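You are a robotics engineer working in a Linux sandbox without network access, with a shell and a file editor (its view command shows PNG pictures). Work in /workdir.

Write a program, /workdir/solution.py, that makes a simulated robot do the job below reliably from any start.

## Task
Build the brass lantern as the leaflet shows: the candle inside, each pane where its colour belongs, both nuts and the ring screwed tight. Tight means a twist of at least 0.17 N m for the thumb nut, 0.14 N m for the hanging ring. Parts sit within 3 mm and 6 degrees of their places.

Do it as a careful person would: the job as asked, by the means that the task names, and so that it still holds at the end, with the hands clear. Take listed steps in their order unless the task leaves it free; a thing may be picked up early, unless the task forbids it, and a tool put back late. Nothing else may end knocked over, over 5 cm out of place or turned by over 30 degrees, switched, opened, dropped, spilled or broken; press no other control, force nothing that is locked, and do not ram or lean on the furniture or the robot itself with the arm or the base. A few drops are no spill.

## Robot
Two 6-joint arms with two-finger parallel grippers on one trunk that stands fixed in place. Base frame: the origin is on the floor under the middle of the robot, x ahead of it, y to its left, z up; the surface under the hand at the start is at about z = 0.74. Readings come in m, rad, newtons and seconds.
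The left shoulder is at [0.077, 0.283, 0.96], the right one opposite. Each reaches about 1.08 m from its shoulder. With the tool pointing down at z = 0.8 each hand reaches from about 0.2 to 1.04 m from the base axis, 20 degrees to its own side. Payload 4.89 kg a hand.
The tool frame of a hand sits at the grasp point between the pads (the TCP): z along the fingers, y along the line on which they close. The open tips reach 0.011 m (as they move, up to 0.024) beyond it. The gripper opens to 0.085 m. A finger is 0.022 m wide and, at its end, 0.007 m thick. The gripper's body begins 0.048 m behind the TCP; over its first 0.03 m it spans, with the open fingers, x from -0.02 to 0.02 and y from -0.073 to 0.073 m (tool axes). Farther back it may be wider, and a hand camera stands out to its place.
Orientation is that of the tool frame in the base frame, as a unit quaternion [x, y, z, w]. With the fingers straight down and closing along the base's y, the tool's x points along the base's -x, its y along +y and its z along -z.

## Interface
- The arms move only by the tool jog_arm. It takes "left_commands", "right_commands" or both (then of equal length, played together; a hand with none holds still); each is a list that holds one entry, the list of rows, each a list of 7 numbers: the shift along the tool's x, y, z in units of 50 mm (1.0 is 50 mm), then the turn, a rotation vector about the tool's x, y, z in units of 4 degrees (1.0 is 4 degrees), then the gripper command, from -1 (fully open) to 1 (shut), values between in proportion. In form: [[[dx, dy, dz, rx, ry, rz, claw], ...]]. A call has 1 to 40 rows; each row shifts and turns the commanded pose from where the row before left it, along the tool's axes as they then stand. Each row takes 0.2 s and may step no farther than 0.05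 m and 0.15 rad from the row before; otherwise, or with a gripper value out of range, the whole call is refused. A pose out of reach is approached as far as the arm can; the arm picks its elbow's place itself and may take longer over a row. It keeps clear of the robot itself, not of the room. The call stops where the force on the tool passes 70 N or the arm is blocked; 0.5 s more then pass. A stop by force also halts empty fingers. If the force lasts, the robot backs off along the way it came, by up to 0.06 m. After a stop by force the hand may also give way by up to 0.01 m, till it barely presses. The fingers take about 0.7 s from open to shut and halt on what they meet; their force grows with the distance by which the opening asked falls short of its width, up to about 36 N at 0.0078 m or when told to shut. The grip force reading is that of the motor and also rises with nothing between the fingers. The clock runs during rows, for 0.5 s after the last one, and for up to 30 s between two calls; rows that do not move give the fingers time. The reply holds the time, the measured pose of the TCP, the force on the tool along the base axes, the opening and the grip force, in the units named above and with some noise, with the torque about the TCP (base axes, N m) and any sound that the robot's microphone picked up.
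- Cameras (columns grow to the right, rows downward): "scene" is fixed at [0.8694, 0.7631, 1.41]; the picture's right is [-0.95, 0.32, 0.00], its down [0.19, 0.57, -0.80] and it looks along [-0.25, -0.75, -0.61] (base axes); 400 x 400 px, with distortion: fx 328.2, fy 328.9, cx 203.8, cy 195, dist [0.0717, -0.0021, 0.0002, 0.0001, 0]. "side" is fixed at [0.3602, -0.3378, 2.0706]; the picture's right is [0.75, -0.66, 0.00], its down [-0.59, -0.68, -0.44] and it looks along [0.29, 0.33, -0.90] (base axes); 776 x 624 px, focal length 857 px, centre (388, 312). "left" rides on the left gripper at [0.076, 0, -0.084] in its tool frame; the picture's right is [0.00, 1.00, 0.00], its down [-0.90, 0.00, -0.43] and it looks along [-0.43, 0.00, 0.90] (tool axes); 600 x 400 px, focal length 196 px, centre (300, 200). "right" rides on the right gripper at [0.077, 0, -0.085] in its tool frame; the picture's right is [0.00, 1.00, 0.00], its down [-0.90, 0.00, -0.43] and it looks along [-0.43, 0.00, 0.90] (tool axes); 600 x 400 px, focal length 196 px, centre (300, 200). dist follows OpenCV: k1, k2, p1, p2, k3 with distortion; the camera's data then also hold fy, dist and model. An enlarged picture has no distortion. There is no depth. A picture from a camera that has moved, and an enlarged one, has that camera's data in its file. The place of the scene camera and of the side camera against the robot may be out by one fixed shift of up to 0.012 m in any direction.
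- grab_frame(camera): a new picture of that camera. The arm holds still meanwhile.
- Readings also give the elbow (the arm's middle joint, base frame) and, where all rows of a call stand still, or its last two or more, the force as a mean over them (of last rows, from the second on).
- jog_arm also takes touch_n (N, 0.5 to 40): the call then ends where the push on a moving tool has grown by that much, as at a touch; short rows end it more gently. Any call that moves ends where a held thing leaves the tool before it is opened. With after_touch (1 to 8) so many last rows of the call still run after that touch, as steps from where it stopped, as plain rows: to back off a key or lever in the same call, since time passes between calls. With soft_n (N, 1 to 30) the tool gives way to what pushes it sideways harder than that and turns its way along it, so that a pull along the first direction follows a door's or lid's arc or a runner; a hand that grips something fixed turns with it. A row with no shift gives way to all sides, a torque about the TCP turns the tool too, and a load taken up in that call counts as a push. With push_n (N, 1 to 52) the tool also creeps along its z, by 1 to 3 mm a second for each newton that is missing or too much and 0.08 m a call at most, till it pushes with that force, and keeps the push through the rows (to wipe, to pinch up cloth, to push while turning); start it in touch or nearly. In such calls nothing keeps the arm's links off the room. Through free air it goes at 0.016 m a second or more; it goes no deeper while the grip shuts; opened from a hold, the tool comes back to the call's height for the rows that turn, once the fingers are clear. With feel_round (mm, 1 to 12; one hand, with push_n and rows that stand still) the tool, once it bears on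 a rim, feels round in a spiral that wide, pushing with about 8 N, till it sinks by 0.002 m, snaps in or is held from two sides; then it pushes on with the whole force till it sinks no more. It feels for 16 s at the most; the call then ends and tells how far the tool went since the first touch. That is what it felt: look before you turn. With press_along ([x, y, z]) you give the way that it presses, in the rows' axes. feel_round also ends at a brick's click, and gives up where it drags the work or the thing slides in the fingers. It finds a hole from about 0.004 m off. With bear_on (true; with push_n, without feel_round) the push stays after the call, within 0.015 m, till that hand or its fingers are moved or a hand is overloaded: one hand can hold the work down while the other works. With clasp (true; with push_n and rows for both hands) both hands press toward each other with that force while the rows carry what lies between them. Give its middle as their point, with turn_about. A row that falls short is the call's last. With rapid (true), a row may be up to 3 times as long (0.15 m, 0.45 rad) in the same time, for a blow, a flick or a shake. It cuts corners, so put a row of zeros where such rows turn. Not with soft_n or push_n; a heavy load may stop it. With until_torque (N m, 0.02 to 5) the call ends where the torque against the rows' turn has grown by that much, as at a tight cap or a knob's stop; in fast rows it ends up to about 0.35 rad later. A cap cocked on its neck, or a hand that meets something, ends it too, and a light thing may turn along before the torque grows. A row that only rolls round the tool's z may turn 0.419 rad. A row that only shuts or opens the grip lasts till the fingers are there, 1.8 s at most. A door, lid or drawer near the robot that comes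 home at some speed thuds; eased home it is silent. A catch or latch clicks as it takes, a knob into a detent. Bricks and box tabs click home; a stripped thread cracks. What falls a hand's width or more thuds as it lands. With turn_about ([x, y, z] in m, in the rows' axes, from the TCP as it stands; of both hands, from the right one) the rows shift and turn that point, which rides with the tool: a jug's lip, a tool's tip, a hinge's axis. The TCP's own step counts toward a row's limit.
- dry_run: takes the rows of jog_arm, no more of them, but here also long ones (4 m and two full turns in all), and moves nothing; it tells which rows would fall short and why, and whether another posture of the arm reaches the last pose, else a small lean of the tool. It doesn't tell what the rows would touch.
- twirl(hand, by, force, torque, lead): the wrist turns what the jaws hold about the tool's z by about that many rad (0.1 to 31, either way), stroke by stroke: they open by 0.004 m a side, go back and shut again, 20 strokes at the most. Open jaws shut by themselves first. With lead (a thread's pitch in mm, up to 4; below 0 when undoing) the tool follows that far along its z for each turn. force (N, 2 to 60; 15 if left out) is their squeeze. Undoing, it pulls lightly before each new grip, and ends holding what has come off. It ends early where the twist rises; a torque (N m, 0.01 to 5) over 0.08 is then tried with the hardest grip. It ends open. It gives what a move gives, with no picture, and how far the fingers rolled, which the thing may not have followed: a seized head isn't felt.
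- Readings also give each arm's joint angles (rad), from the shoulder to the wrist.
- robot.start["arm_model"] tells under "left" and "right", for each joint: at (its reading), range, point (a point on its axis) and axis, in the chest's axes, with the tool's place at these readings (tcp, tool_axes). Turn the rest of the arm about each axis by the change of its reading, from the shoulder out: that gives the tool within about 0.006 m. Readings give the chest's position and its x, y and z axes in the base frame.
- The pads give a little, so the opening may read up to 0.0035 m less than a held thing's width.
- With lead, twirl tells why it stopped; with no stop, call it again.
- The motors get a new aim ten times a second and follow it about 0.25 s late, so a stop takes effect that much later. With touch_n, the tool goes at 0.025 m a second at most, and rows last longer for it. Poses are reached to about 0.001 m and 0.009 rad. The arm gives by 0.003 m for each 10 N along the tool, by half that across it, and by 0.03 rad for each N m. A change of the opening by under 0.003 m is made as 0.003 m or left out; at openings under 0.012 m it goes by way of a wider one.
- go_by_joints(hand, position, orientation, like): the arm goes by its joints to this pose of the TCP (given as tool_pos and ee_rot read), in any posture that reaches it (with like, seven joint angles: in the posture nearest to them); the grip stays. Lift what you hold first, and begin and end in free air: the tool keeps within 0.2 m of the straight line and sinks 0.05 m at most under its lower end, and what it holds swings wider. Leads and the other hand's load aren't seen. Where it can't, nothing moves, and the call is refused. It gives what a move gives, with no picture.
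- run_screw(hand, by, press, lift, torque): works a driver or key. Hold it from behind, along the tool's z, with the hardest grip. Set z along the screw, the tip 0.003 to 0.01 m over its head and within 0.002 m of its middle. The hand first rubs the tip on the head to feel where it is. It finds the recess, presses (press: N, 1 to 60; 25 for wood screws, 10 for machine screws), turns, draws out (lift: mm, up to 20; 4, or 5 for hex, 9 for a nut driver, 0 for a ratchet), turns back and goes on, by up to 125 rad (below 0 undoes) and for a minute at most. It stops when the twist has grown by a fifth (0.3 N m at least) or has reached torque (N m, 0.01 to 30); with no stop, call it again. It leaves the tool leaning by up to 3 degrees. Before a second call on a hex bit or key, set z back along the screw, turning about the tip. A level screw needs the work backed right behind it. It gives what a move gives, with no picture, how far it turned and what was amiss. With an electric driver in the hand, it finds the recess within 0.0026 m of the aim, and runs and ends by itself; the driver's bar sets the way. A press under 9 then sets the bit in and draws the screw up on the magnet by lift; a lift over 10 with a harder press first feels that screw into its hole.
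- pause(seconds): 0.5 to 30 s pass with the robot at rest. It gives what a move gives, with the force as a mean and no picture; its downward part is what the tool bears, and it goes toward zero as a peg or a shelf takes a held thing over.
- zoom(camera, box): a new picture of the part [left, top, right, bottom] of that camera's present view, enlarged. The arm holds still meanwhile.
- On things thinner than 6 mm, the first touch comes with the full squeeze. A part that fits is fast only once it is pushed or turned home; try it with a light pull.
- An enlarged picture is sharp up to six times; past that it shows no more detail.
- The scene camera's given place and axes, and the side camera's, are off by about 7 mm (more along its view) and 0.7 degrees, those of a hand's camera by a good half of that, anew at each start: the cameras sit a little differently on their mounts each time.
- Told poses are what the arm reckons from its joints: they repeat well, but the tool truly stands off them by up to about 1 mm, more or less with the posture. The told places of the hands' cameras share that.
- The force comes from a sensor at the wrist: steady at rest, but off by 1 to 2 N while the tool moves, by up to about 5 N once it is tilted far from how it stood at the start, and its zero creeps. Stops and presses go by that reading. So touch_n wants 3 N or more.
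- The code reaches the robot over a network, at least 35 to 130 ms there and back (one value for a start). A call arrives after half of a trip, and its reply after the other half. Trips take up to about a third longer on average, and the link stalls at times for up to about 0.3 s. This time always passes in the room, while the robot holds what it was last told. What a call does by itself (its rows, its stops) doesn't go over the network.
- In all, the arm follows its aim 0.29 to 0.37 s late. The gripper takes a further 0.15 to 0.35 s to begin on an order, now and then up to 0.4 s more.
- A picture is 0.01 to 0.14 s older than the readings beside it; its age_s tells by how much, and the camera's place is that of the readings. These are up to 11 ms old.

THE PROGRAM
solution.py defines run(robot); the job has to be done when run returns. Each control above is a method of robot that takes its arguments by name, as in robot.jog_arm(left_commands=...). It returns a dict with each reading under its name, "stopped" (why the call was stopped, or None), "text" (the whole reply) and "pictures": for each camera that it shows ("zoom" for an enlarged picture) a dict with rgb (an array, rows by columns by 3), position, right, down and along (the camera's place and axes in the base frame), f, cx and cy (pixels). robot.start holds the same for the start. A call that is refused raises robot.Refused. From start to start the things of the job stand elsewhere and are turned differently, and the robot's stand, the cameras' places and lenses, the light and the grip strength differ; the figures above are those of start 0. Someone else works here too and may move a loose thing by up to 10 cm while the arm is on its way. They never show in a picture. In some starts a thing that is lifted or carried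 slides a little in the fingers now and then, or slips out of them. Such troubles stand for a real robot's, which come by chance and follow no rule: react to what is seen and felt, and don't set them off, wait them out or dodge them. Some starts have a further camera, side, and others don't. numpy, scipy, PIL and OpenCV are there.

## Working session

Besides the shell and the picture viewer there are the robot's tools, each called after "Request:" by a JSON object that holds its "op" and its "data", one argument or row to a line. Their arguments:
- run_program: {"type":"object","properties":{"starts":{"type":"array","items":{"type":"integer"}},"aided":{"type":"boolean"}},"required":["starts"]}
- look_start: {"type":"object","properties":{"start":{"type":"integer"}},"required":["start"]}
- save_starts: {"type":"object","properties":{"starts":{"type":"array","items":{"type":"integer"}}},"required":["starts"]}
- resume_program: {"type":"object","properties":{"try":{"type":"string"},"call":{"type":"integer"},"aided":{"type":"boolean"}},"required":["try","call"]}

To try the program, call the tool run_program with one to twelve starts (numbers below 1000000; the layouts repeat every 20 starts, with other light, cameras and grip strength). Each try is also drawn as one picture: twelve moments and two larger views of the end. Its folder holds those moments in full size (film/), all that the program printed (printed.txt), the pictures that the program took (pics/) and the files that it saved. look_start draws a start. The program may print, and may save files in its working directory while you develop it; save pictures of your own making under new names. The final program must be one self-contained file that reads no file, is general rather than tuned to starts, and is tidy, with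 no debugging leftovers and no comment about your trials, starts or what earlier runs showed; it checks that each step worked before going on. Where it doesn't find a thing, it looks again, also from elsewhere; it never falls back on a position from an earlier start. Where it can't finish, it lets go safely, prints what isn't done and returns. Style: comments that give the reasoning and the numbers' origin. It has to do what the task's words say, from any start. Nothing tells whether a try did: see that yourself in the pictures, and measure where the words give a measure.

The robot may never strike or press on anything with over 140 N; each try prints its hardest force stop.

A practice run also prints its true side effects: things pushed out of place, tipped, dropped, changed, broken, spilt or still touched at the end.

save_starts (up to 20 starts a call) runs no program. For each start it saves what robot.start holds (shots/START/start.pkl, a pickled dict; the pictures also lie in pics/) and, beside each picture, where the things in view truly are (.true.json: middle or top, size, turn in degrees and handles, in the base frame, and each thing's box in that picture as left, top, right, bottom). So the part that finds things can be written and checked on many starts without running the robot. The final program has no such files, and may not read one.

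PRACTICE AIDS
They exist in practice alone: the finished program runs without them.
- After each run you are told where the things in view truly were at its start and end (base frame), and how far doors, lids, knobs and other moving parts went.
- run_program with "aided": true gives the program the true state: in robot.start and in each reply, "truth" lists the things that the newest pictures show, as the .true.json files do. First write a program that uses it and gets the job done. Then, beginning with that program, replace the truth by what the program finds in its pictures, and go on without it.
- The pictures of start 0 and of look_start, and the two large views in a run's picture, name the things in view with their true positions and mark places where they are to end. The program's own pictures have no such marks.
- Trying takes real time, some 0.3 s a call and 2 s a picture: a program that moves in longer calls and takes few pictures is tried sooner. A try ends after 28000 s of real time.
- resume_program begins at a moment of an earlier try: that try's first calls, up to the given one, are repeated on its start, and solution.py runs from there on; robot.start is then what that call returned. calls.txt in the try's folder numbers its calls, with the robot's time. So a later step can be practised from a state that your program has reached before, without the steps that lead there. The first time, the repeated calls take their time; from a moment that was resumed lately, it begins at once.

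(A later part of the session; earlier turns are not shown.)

```bash
cd /workdir && sed -n 1225,1260p solution.py && echo ... && sed -n 1625,1747p solution.py
```

```text
STEPS = [(candle, None, [flat(0, 0, DECK)]),
         (pane, "red", slots(30)),
         (pane, "green", slots(90)),
         (pane, "blue", slots(150)),
         (roof, None, [flat(0, 0, EAVES)]),
         (nut, None, [flat(x, 0, EAVES + EAR) for x in (STUD_OUT, -STUD_OUT)]),
         (ring, None, [flat(0, 0, EAVES + ROOF_KNOB)])]
STATIONS = [(0.60, 0.45), (0.82, 0.45), (0.78, 0.12), (0.60, 0.12)]     # each hand's half of the table
# For each attempt at a step: how far the stations are moved ahead, and how the cameras are turned.
VIEWPOINTS = [(0, 0), (-0.03, 0), (0, 0.7), (0, -0.7), (0.04, 0), (-0.06, 0.3)]
ON_FLATS = (3, 0, 3, 0, 3, 0)   # between flat pads a part can slide two ways and turn about one (mm, degrees)
ON_ROUND = (3, 1, 3, 1, 3, 1)   # held by a round place or by its edges, it can also roll a little
PITCH = 1 * MM                  # of the M6 studs
SPARE_TWIST = 0.04              # N m over what is asked: three times the noise of the torque less its zero


class Job(Scene):
    def __init__(self, robot):
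        super().__init__([Hand(robot, "left"), Hand(robot, "right")])
        self.wanted = [Thing(kind, None, colour) for kind, colour, places in STEPS for _ in places]
        self.calibrated = False
        self.sure = False       # whether the scene is as believed
        self.lowered = None     # the part last lowered into a place, and that place, till it is seen there
        self.slack = None       # a part that sits on its stud but is not yet tight
        self.twists = {}        # each part that is screwed down, with the twist that it took
        # A picture that gives the arithmetic nothing to work on ends in a ValueError.
        self.troubles = (Trouble, robot.Refused, ValueError)

    def build(self):
        for kind, colour, places in STEPS:
            places = list(places)
            while places:
                self.insist(self.add, kind, colour, places)
                if self.slack:
                    self.insist(self.screw)
        for hand in self.hands:
...

    def seen(self, watcher, part, place, height):
        """Whether the watching hand's picture, which is good to 1 mm, shows the part at this height over
        its place: within the task's 3 mm, or 1.5 mm once it is screwed down."""
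        shape, others = part.kind.shape, [t for t in self.things(but=part) if t is not self.lantern]
        T = raised(self.lantern.pose @ place, height)
        view = self.watch(watcher, apply(T, shape.corners), outlines(others) + [(shape, T)])
        others = outlines([self.lantern, *others])
        quality, M = follow([view], shape, T, (0.3, 0.3, 3, 0, 0, 0), others, axes=[UP])
        if (M - T)[2, 3] < -0.002:
            # Nothing sinks below its seat: the outline has caught other edges, so the seat itself is tested.
            M = fit([view], shape, T, (0.3, 0.3, 0.3, 0, 0, 0), others=others, reaches=(2, 2))
            quality = likeness([view], shape, M, others)
        return quality > 0.3 and (M - T)[2, 3] < (0.0015 if part is self.slack else 0.003)

    def sits(self, watcher, part, place, height):
        """As seen, for a hand that has yet to go and look."""
        worker = self.other(watcher)
        worker.park()
        watcher.open(FULL_OPEN)
        watcher.travel(self.watch_post(watcher, Thing(part.kind, self.lantern.pose @ place), worker.aim))
        return self.seen(watcher, part, place, height)

    # ---- screwing

    def screw(self):
        """Screws the slack part tight, and checks that it has gone all the way down."""
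        part = self.slack
        kind = part.kind
        hand, G, start, stroke = self.turning(part)
        hand.open(kind.clear)
        start = inv(self.lantern.pose) @ start
        self.find_turn(hand, raised(self.lantern.pose @ start @ flat(0, 0, 0, -stroke / 2) @ G, 0.05))
        twist = self.tighten(hand, G, self.lantern.pose @ start, stroke)
        hand.open(kind.clear)
        self.find_turn(hand, raised(hand.aim, 0.05))
        if not any(self.sits(watcher, part, self.built[part], 0) for watcher in (self.other(hand), hand)):
            raise Trouble(f"the {part} is tight but not seen down on its seat")
        self.twists[part], self.slack = twist, None

    def find_turn(self, hand, tool):
        """Finds the lantern afresh, as turning may shift it, and the way that the slack part faces."""
        part = self.slack
        view = self.locate(self.lantern, hand, tool)
        if not part.kind.round:
            others, shape = outlines(self.things(but=part)), part.kind.shape
            guesses = [raised(T, h) for T in spun(part.pose, shape, range(0, 180, 6)) for h in (0, part.kind.thread)]
            T = match([view], shape, guesses, 0.002, others=others)
            T = fit([view], shape, T, (1, 1, 3, 0, 0, 5), others=others)
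            if likeness([view], shape, T, others) < 0.3:
                raise Trouble(f"the {part} is not seen on its stud")
            self.built[part] = self.built[part] @ flat(0, 0, 0, yaw_of(inv(part.pose) @ T))
            self.fitted()

    def tighten(self, hand, G, start, stroke):
        """Fast strokes till the part meets its seat, then small steps, as a stop by torque makes the
        wrist spring back. Ends when three steps have met enough twist. If the pads slip before that, the
        grip can do no more: 20 steps (1.4 rad) then do, or 40 if none was tight. Gives the greatest twist."""
        part = self.slack
        kind = part.kind
        row = ROW if G[2, 2] < -0.999 else ROW / 2      # only a pure roll may pass 0.15 rad a row

        def turn(a, b, sink=0.0, **options):
            """From angle a to b of the stroke; the fingers bear down by `sink`, so that the thread catches.
            Tells whether the twist has stopped the hand."""
            angles = np.linspace(a, b, int(abs(b - a) / row - 0.01) + 2)[1:]
            stopped = hand.play([raised(start @ flat(0, 0, 0, -c) @ G, -sink) for c in angles], **options)
            if stopped and "torque" not in stopped:
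                raise Trouble(f"the {hand.side} hand was stopped: {stopped}")
            return bool(stopped)

        def regrip(a, b):
            hand.open(kind.clear)
            turn(a, b)
            hand.trim(hand.pose)
            hand.shut(kind.grip[0])
            return b

        hand.go(hand.drawn_in(raised(start @ G, 0.05)))
        hand.creep(hand.drawn_in(raised(start @ G, 0.025)), start @ G)
        # In a leaning hand the sensor's zero changes by 0.1 N m along a stroke, so open fingers read it first.
        marks, zeros = np.linspace(0, stroke, 13), [hand.twist]
        for a, b in zip(marks, marks[1:]):
            turn(a, b)
            zeros.append(hand.twist)
        zero = np.polynomial.Polynomial.fit(marks, zeros, 3)
        angle = regrip(stroke, yaw_of(inv(part.pose) @ start) % kind.period)
        left, careful, twists = 2 * np.pi * (kind.thread / PITCH + 4), 2, []
        while left > 0:
            before = angle
            if careful:
                angle = min(angle + 0.07, stroke)
                turn(before, angle, 0.0007)
                twist = hand.twist - zero(angle)
                if twist < kind.tight / 2:
                    careful -= 1
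                else:
                    twists.append(twist)
                    enough = sum(t > kind.tight + SPARE_TWIST for t in twists) == 3 or twist > 2 * kind.tight
                    if enough or len(twists) >= (20 if max(twists) > kind.tight else 40):
                        return max(twists)
            else:
                seated = turn(before, stroke, 0.0007, until_torque=0.1)
                careful, twists = (5, twists) if seated else (0, [])
                angle = np.pi + wrap(yaw_of(start) - yaw_of(hand.aim @ inv(G)) - np.pi + 0.2) - 0.2
            # A small step counts as a quarter of a radian, so that pads which only slip end the loop too.
            left -= max(angle - before, 0.25)
            if angle > stroke - 0.02:
                angle = regrip(angle, angle % kind.period)
        raise Trouble(f"the {part} turns without getting tight")


def run(robot):
    job = Job(robot)
    try:
        job.build()
    except job.troubles as trouble:
        print(f"Giving up, because {trouble}.")
        try:
            job.withdraw()
        except job.troubles as trouble:
            print(f"The hands are not clear, because {trouble}.")
    job.report()
```

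```bash
cd /workdir && ls | head -40; ls -d */ | tail -30; d=$(ls -d */*755518* 2>/dev/null | head -1); echo $d; ls $d; cat $d/printed.txt | tail -20; grep -n "def turning" -A48 solution.py
```

```text
__pycache__
old
pics
runs
shots
solution.py
src
start0
tools
v
__pycache__/
old/
pics/
runs/
shots/
src/
start0/
tools/
v/
runs/031_start755518
calls.txt
film
film.png
pics
printed.txt
solution.py
The nut took 0.38 N m (0.17 is asked).
The nut took 0.19 N m (0.17 is asked).
The ring took 0.26 N m (0.14 is asked).
The lantern is built.
1197:    def turning(self, part):
1198-        """The best way to screw a part down in clockwise strokes: the hand, its grasp, the pose that
1199-        this grasp would fit at the start of a stroke, and the stroke's angle."""
1200-        kind, points, options = part.kind, self.obstacles(but=part), []
1201-        starts = [part.pose @ inv(turn) for turn in ANY_TURN]
1202-        for hand, lean in product(self.hands, LEANS[:5]):
1203-            G = upright_grasp(kind, 0, lean, kind.grip[1] + kind.thread)
1204-            good = [hand.strain(T @ G) < NO_WAY and hand.clearance(T @ G, kind.clear, points) > 0.002 for T in starts]
1205-            rows = [(good[i:] + good[:i] + [False]).index(False) - 1 for i in range(len(good))]
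1206-            i, stroke = int(np.argmax(rows)), max(rows) * ROW
1207-            # A stroke must get past the turn after which the fingers fit the part again.
1208-            if stroke > max(kind.period, 1.0):
1209-                middle = starts[i] @ flat(0, 0, 0, -stroke / 2) @ G
1210-                options.append((abs(lean) / 0.2 + hand.strain(middle) - stroke, hand, G, starts[i], stroke))
1211-        if not options:
1212-            raise Trouble(f"no hand can turn the {part}")
1213-        return min(options, key=first)[1:]
1214-
1215-
1216-# ---------------------------------------------------------------- the job
1217-
1218-def slots(degrees):
1219-    """The places of the two panes that face this way and the opposite way in the frame."""
1220-    return [flat(0, 0, 0, np.radians(a)) @ flat(SLOT_OUT, 0, DECK, np.pi / 2) for a in (degrees, degrees + 180)]
1221-
1222-
1223-# The leaflet's steps. It shows like colours opposite each other, and from the stud on the left to
1224-# the one on the right, which is anticlockwise seen from above: red, green, blue.
1225-STEPS = [(candle, None, [flat(0, 0, DECK)]),
1226-         (pane, "red", slots(30)),
1227-         (pane, "green", slots(90)),
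1228-         (pane, "blue", slots(150)),
1229-         (roof, None, [flat(0, 0, EAVES)]),
1230-         (nut, None, [flat(x, 0, EAVES + EAR) for x in (STUD_OUT, -STUD_OUT)]),
1231-         (ring, None, [flat(0, 0, EAVES + ROOF_KNOB)])]
1232-STATIONS = [(0.60, 0.45), (0.82, 0.45), (0.78, 0.12), (0.60, 0.12)]     # each hand's half of the table
1233-# For each attempt at a step: how far the stations are moved ahead, and how the cameras are turned.
1234-VIEWPOINTS = [(0, 0), (-0.03, 0), (0, 0.7), (0, -0.7), (0.04, 0), (-0.06, 0.3)]
1235-ON_FLATS = (3, 0, 3, 0, 3, 0)   # between flat pads a part can slide two ways and turn about one (mm, degrees)
1236-ON_ROUND = (3, 1, 3, 1, 3, 1)   # held by a round place or by its edges, it can also roll a little
1237-PITCH = 1 * MM                  # of the M6 studs
1238-SPARE_TWIST = 0.04              # N m over what is asked: three times the noise of the torque less its zero
1239-
1240-
1241-class Job(Scene):
1242-    def __init__(self, robot):
1243-        super().__init__([Hand(robot, "left"), Hand(robot, "right")])
1244-        self.wanted = [Thing(kind, None, colour) for kind, colour, places in STEPS for _ in places]
1245-        self.calibrated = False
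```

```bash
cd /workdir && grep -n "def report" -A16 solution.py; grep -n "def insist" -A40 solution.py
```

```text
1263:    def report(self):
1264-        for part, twist in self.twists.items():
1265-            print(f"The {part} took {twist:.2f} N m ({part.kind.tight} is asked).")
1266-        loose = [part for part, twist in self.twists.items() if twist < part.kind.tight]
1267-        undone = [f"screw the {part} tight" for part in (*loose, self.slack) if part]
1268-        undone += [f"put in the {part}" for part in self.wanted]
1269-        print(f"Not done: {'; '.join(undone)}." if undone else "The lantern is built.")
1270-
1271-    def insist(self, step, *args):
1272-        """Does a step. After any trouble the hands withdraw and look over the table again."""
1273-        for attempt in range(len(VIEWPOINTS)):
1274-            try:
1275-                if not self.sure:
1276-                    # A pane is hard to put back in its slot, so it is taken afresh only after three attempts.
1277-                    self.withdraw(keep=() if attempt == 3 else (pane,))
1278-                    self.survey(*VIEWPOINTS[attempt])
1279-                    self.sure = True
1271:    def insist(self, step, *args):
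1272-        """Does a step. After any trouble the hands withdraw and look over the table again."""
1273-        for attempt in range(len(VIEWPOINTS)):
1274-            try:
1275-                if not self.sure:
1276-                    # A pane is hard to put back in its slot, so it is taken afresh only after three attempts.
1277-                    self.withdraw(keep=() if attempt == 3 else (pane,))
1278-                    self.survey(*VIEWPOINTS[attempt])
1279-                    self.sure = True
1280-                return step(*args)
1281-            except self.troubles as trouble:
1282-                self.sure = False
1283-                if attempt == len(VIEWPOINTS) - 1:
1284-                    raise
1285-                print(f"Looking again, because {trouble}.")
1286-
1287-    def withdraw(self, keep=()):
1288-        """Gets both hands clear and puts back what they hold, except for upright things of the kinds to keep."""
1289-        for hand in self.hands:
1290-            if not hand.thing and hand.aim[2, 3] < CRUISE - 0.01:
1291-                hand.open(hand.width + RELEASE)
1292-            hand.move(*hand.way_up(hand.aim), step=0.015)
1293-        for hand in self.hands:
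1294-            hand.park()
1295-        for hand in self.hands:
1296-            if hand.thing and not (hand.thing.kind in keep and hand.thing.upright):
1297-                self.set_down(hand)
1298-                hand.park()
1299-
1300-    # ---- finding the things
1301-
1302-    def survey(self, ahead, yaw):
1303-        """Finds all things."""
1304-        views = []
1305-        for hand in self.hands:
1306-            if not hand.thing:
1307-                hand.open(FULL_OPEN)
1308-                for x, y in STATIONS:
1309-                    hand.travel(hand.drawn_in(hanging((x + ahead, hand.sign * y + 0.05, CRUISE), yaw)))
1310-                    views.append(hand.look())
1311-                # Leaning forward, the camera faces the glass, which shows little colour from above.
```

```bash
cd /workdir && grep -n "until_torque" runs/031_start755518/calls.txt | cut -c1-260 | head -50; grep -n "^LEANS" solution.py; grep -n "def strain" -A22 solution.py
```

```text
1032:LEANS = np.radians([0, 8, -8, 15, -15, 22, -22])
611:    def strain(self, T):
612-        """The cost of a pose: about 1 each for full stretch, a wrist near its end, and 10 cm on the
613-        other arm's side, where the trunk leaves it little room; 3 for a pose like a barred one."""
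614-        _, span, roll = self.posture(T)
615-        beyond = -self.sign * T[1, 3]
616-        if not 0.33 < span <= STRETCH or abs(roll) > ROLL or beyond > 0.22:
617-            return NO_WAY
618-        barred = sum(norm(T - U) < 0.1 for U in self.barred)
619-        return max(span - 0.77, 0) / 0.03 + (roll / 2.4) ** 2 + max(beyond, 0) / 0.1 + 3 * barred
620-
621-    def drawn_in(self, T):
622-        """The pose, brought as much nearer to the shoulder as reach asks."""
623-        while self.posture(T)[1] > STRETCH:
624-            T = shifted(T, 0.003 * unit((self.base - T[:3, 3]) * [1, 1, 0]))
625-        return T
626-
627-    def way_up(self, T, step=0.04):
628-        """Poses from T up to cruising height, as straight as reach allows."""
629-        rise = CRUISE - T[2, 3]
630-        steps = int(np.ceil(rise / step))
631-        return [T] + [self.drawn_in(raised(T, rise * (i + 1) / steps)) for i in range(steps)]
632-
633-    def clearance(self, T, width, points):
```

```bash
cd /workdir && wc -l runs/031_start755518/calls.txt; tail -290 runs/031_start755518/calls.txt | cut -c1-170 | awk 'NR>=95 && NR<=215'; grep -n "^STRETCH" solution.py; grep -h "took" runs/02[89]_*/printed.txt runs/031_*/printed.txt | awk '{print $2,$4}' | sort | uniq -c | head -40
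```

```text
567 runs/031_start755518/calls.txt
372 758.0 s jog_arm
373 759.0 s jog_arm
374 763.8 s jog_arm
375 765.6 s jog_arm
376 770.4 s jog_arm
377 772.0 s jog_arm
378 778.3 s jog_arm
379 780.2 s jog_arm
380 785.1 s jog_arm
381 786.5 s jog_arm
382 791.3 s jog_arm
383 793.7 s jog_arm
384 798.6 s jog_arm
385 800.2 s jog_arm
386 807.0 s jog_arm
387 809.3 s jog_arm
388 814.1 s jog_arm
389 815.5 s jog_arm
390 821.1 s jog_arm
391 823.4 s jog_arm
392 828.2 s jog_arm
393 829.8 s jog_arm
394 835.8 s jog_arm
395 838.0 s jog_arm
396 842.8 s jog_arm
397 844.2 s jog_arm
398 850.0 s jog_arm
399 852.0 s jog_arm
400 856.8 s jog_arm
401 858.3 s jog_arm
402 865.2 s jog_arm
403 867.5 s jog_arm
404 872.3 s jog_arm
405 873.9 s jog_arm
406 881.0 s jog_arm
407 883.8 s jog_arm
408 888.6 s jog_arm
409 890.2 s jog_arm
410 897.4 s jog_arm
411 899.8 s jog_arm
412 904.7 s jog_arm
413 906.3 s jog_arm
414 914.3 s jog_arm
415 916.9 s jog_arm
416 921.8 s jog_arm
417 923.2 s jog_arm
418 930.9 s jog_arm
419 931.9 s jog_arm
420 932.9 s jog_arm
421 935.6 s jog_arm
422 940.8 s jog_arm
423 942.4 s jog_arm
424 943.5 s jog_arm
425 944.5 s jog_arm
426 945.5 s jog_arm
427 946.5 s jog_arm
428 947.5 s jog_arm
429 955.5 s jog_arm
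430 958.0 s jog_arm
431 962.8 s jog_arm
432 964.1 s jog_arm
433 965.9 s jog_arm
434 966.9 s jog_arm
435 967.9 s jog_arm
436 968.9 s jog_arm
437 970.0 s jog_arm
438 971.0 s jog_arm
439 972.0 s jog_arm
440 973.0 s jog_arm
441 974.0 s jog_arm
442 975.0 s jog_arm
443 976.0 s jog_arm
444 977.0 s jog_arm
445 978.0 s jog_arm
446 979.1 s jog_arm
447 980.3 s jog_arm
448 981.3 s jog_arm
449 982.3 s jog_arm
450 983.3 s jog_arm
451 984.3 s jog_arm
452 985.3 s jog_arm
453 986.3 s jog_arm
454 987.3 s jog_arm
455 988.3 s jog_arm
456 989.3 s jog_arm
457 990.4 s jog_arm
458 991.4 s jog_arm
459 992.4 s jog_arm
460 993.4 s jog_arm
461 994.4 s jog_arm
462 995.5 s jog_arm
463 996.5 s jog_arm
464 997.5 s jog_arm
465 998.5 s jog_arm
466 1000.8 s jog_arm
467 1003.6 s jog_arm
468 1003.7 s zoom
469 1009.3 s jog_arm
470 1013.5 s jog_arm
471 1013.6 s zoom
472 1014.1 s zoom
473 1016.9 s jog_arm
474 1021.3 s jog_arm
475 1021.6 s zoom
476 1025.4 s jog_arm
477 1027.5 s jog_arm
478 1029.1 s jog_arm
479 1031.9 s jog_arm
480 1035.9 s jog_arm
481 1036.0 s zoom
482 1037.5 s jog_arm
483 1040.5 s jog_arm
484 1042.1 s jog_arm
485 1042.2 s zoom
486 1046.1 s jog_arm
487 1047.8 s jog_arm
488 1049.4 s jog_arm
489 1051.0 s jog_arm
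490 1055.8 s jog_arm
491 1060.6 s jog_arm
492 1064.4 s jog_arm
557:STRETCH = 0.81      # of the 0.817 m that upper arm and forearm span when straight
      1 nut 0.19
      1 nut 0.22
      1 nut 0.23
      3 nut 0.24
      1 nut 0.25
      1 nut 0.26
      1 nut 0.27
      6 nut 0.28
      5 nut 0.29
      3 nut 0.30
      4 nut 0.31
      7 nut 0.32
      5 nut 0.33
     10 nut 0.34
      4 nut 0.35
      4 nut 0.36
      4 nut 0.37
      6 nut 0.38
      1 nut 0.44
      3 ring 0.23
      5 ring 0.24
     13 ring 0.25
      9 ring 0.26
      3 ring 0.27
      1 ring 0.40
```

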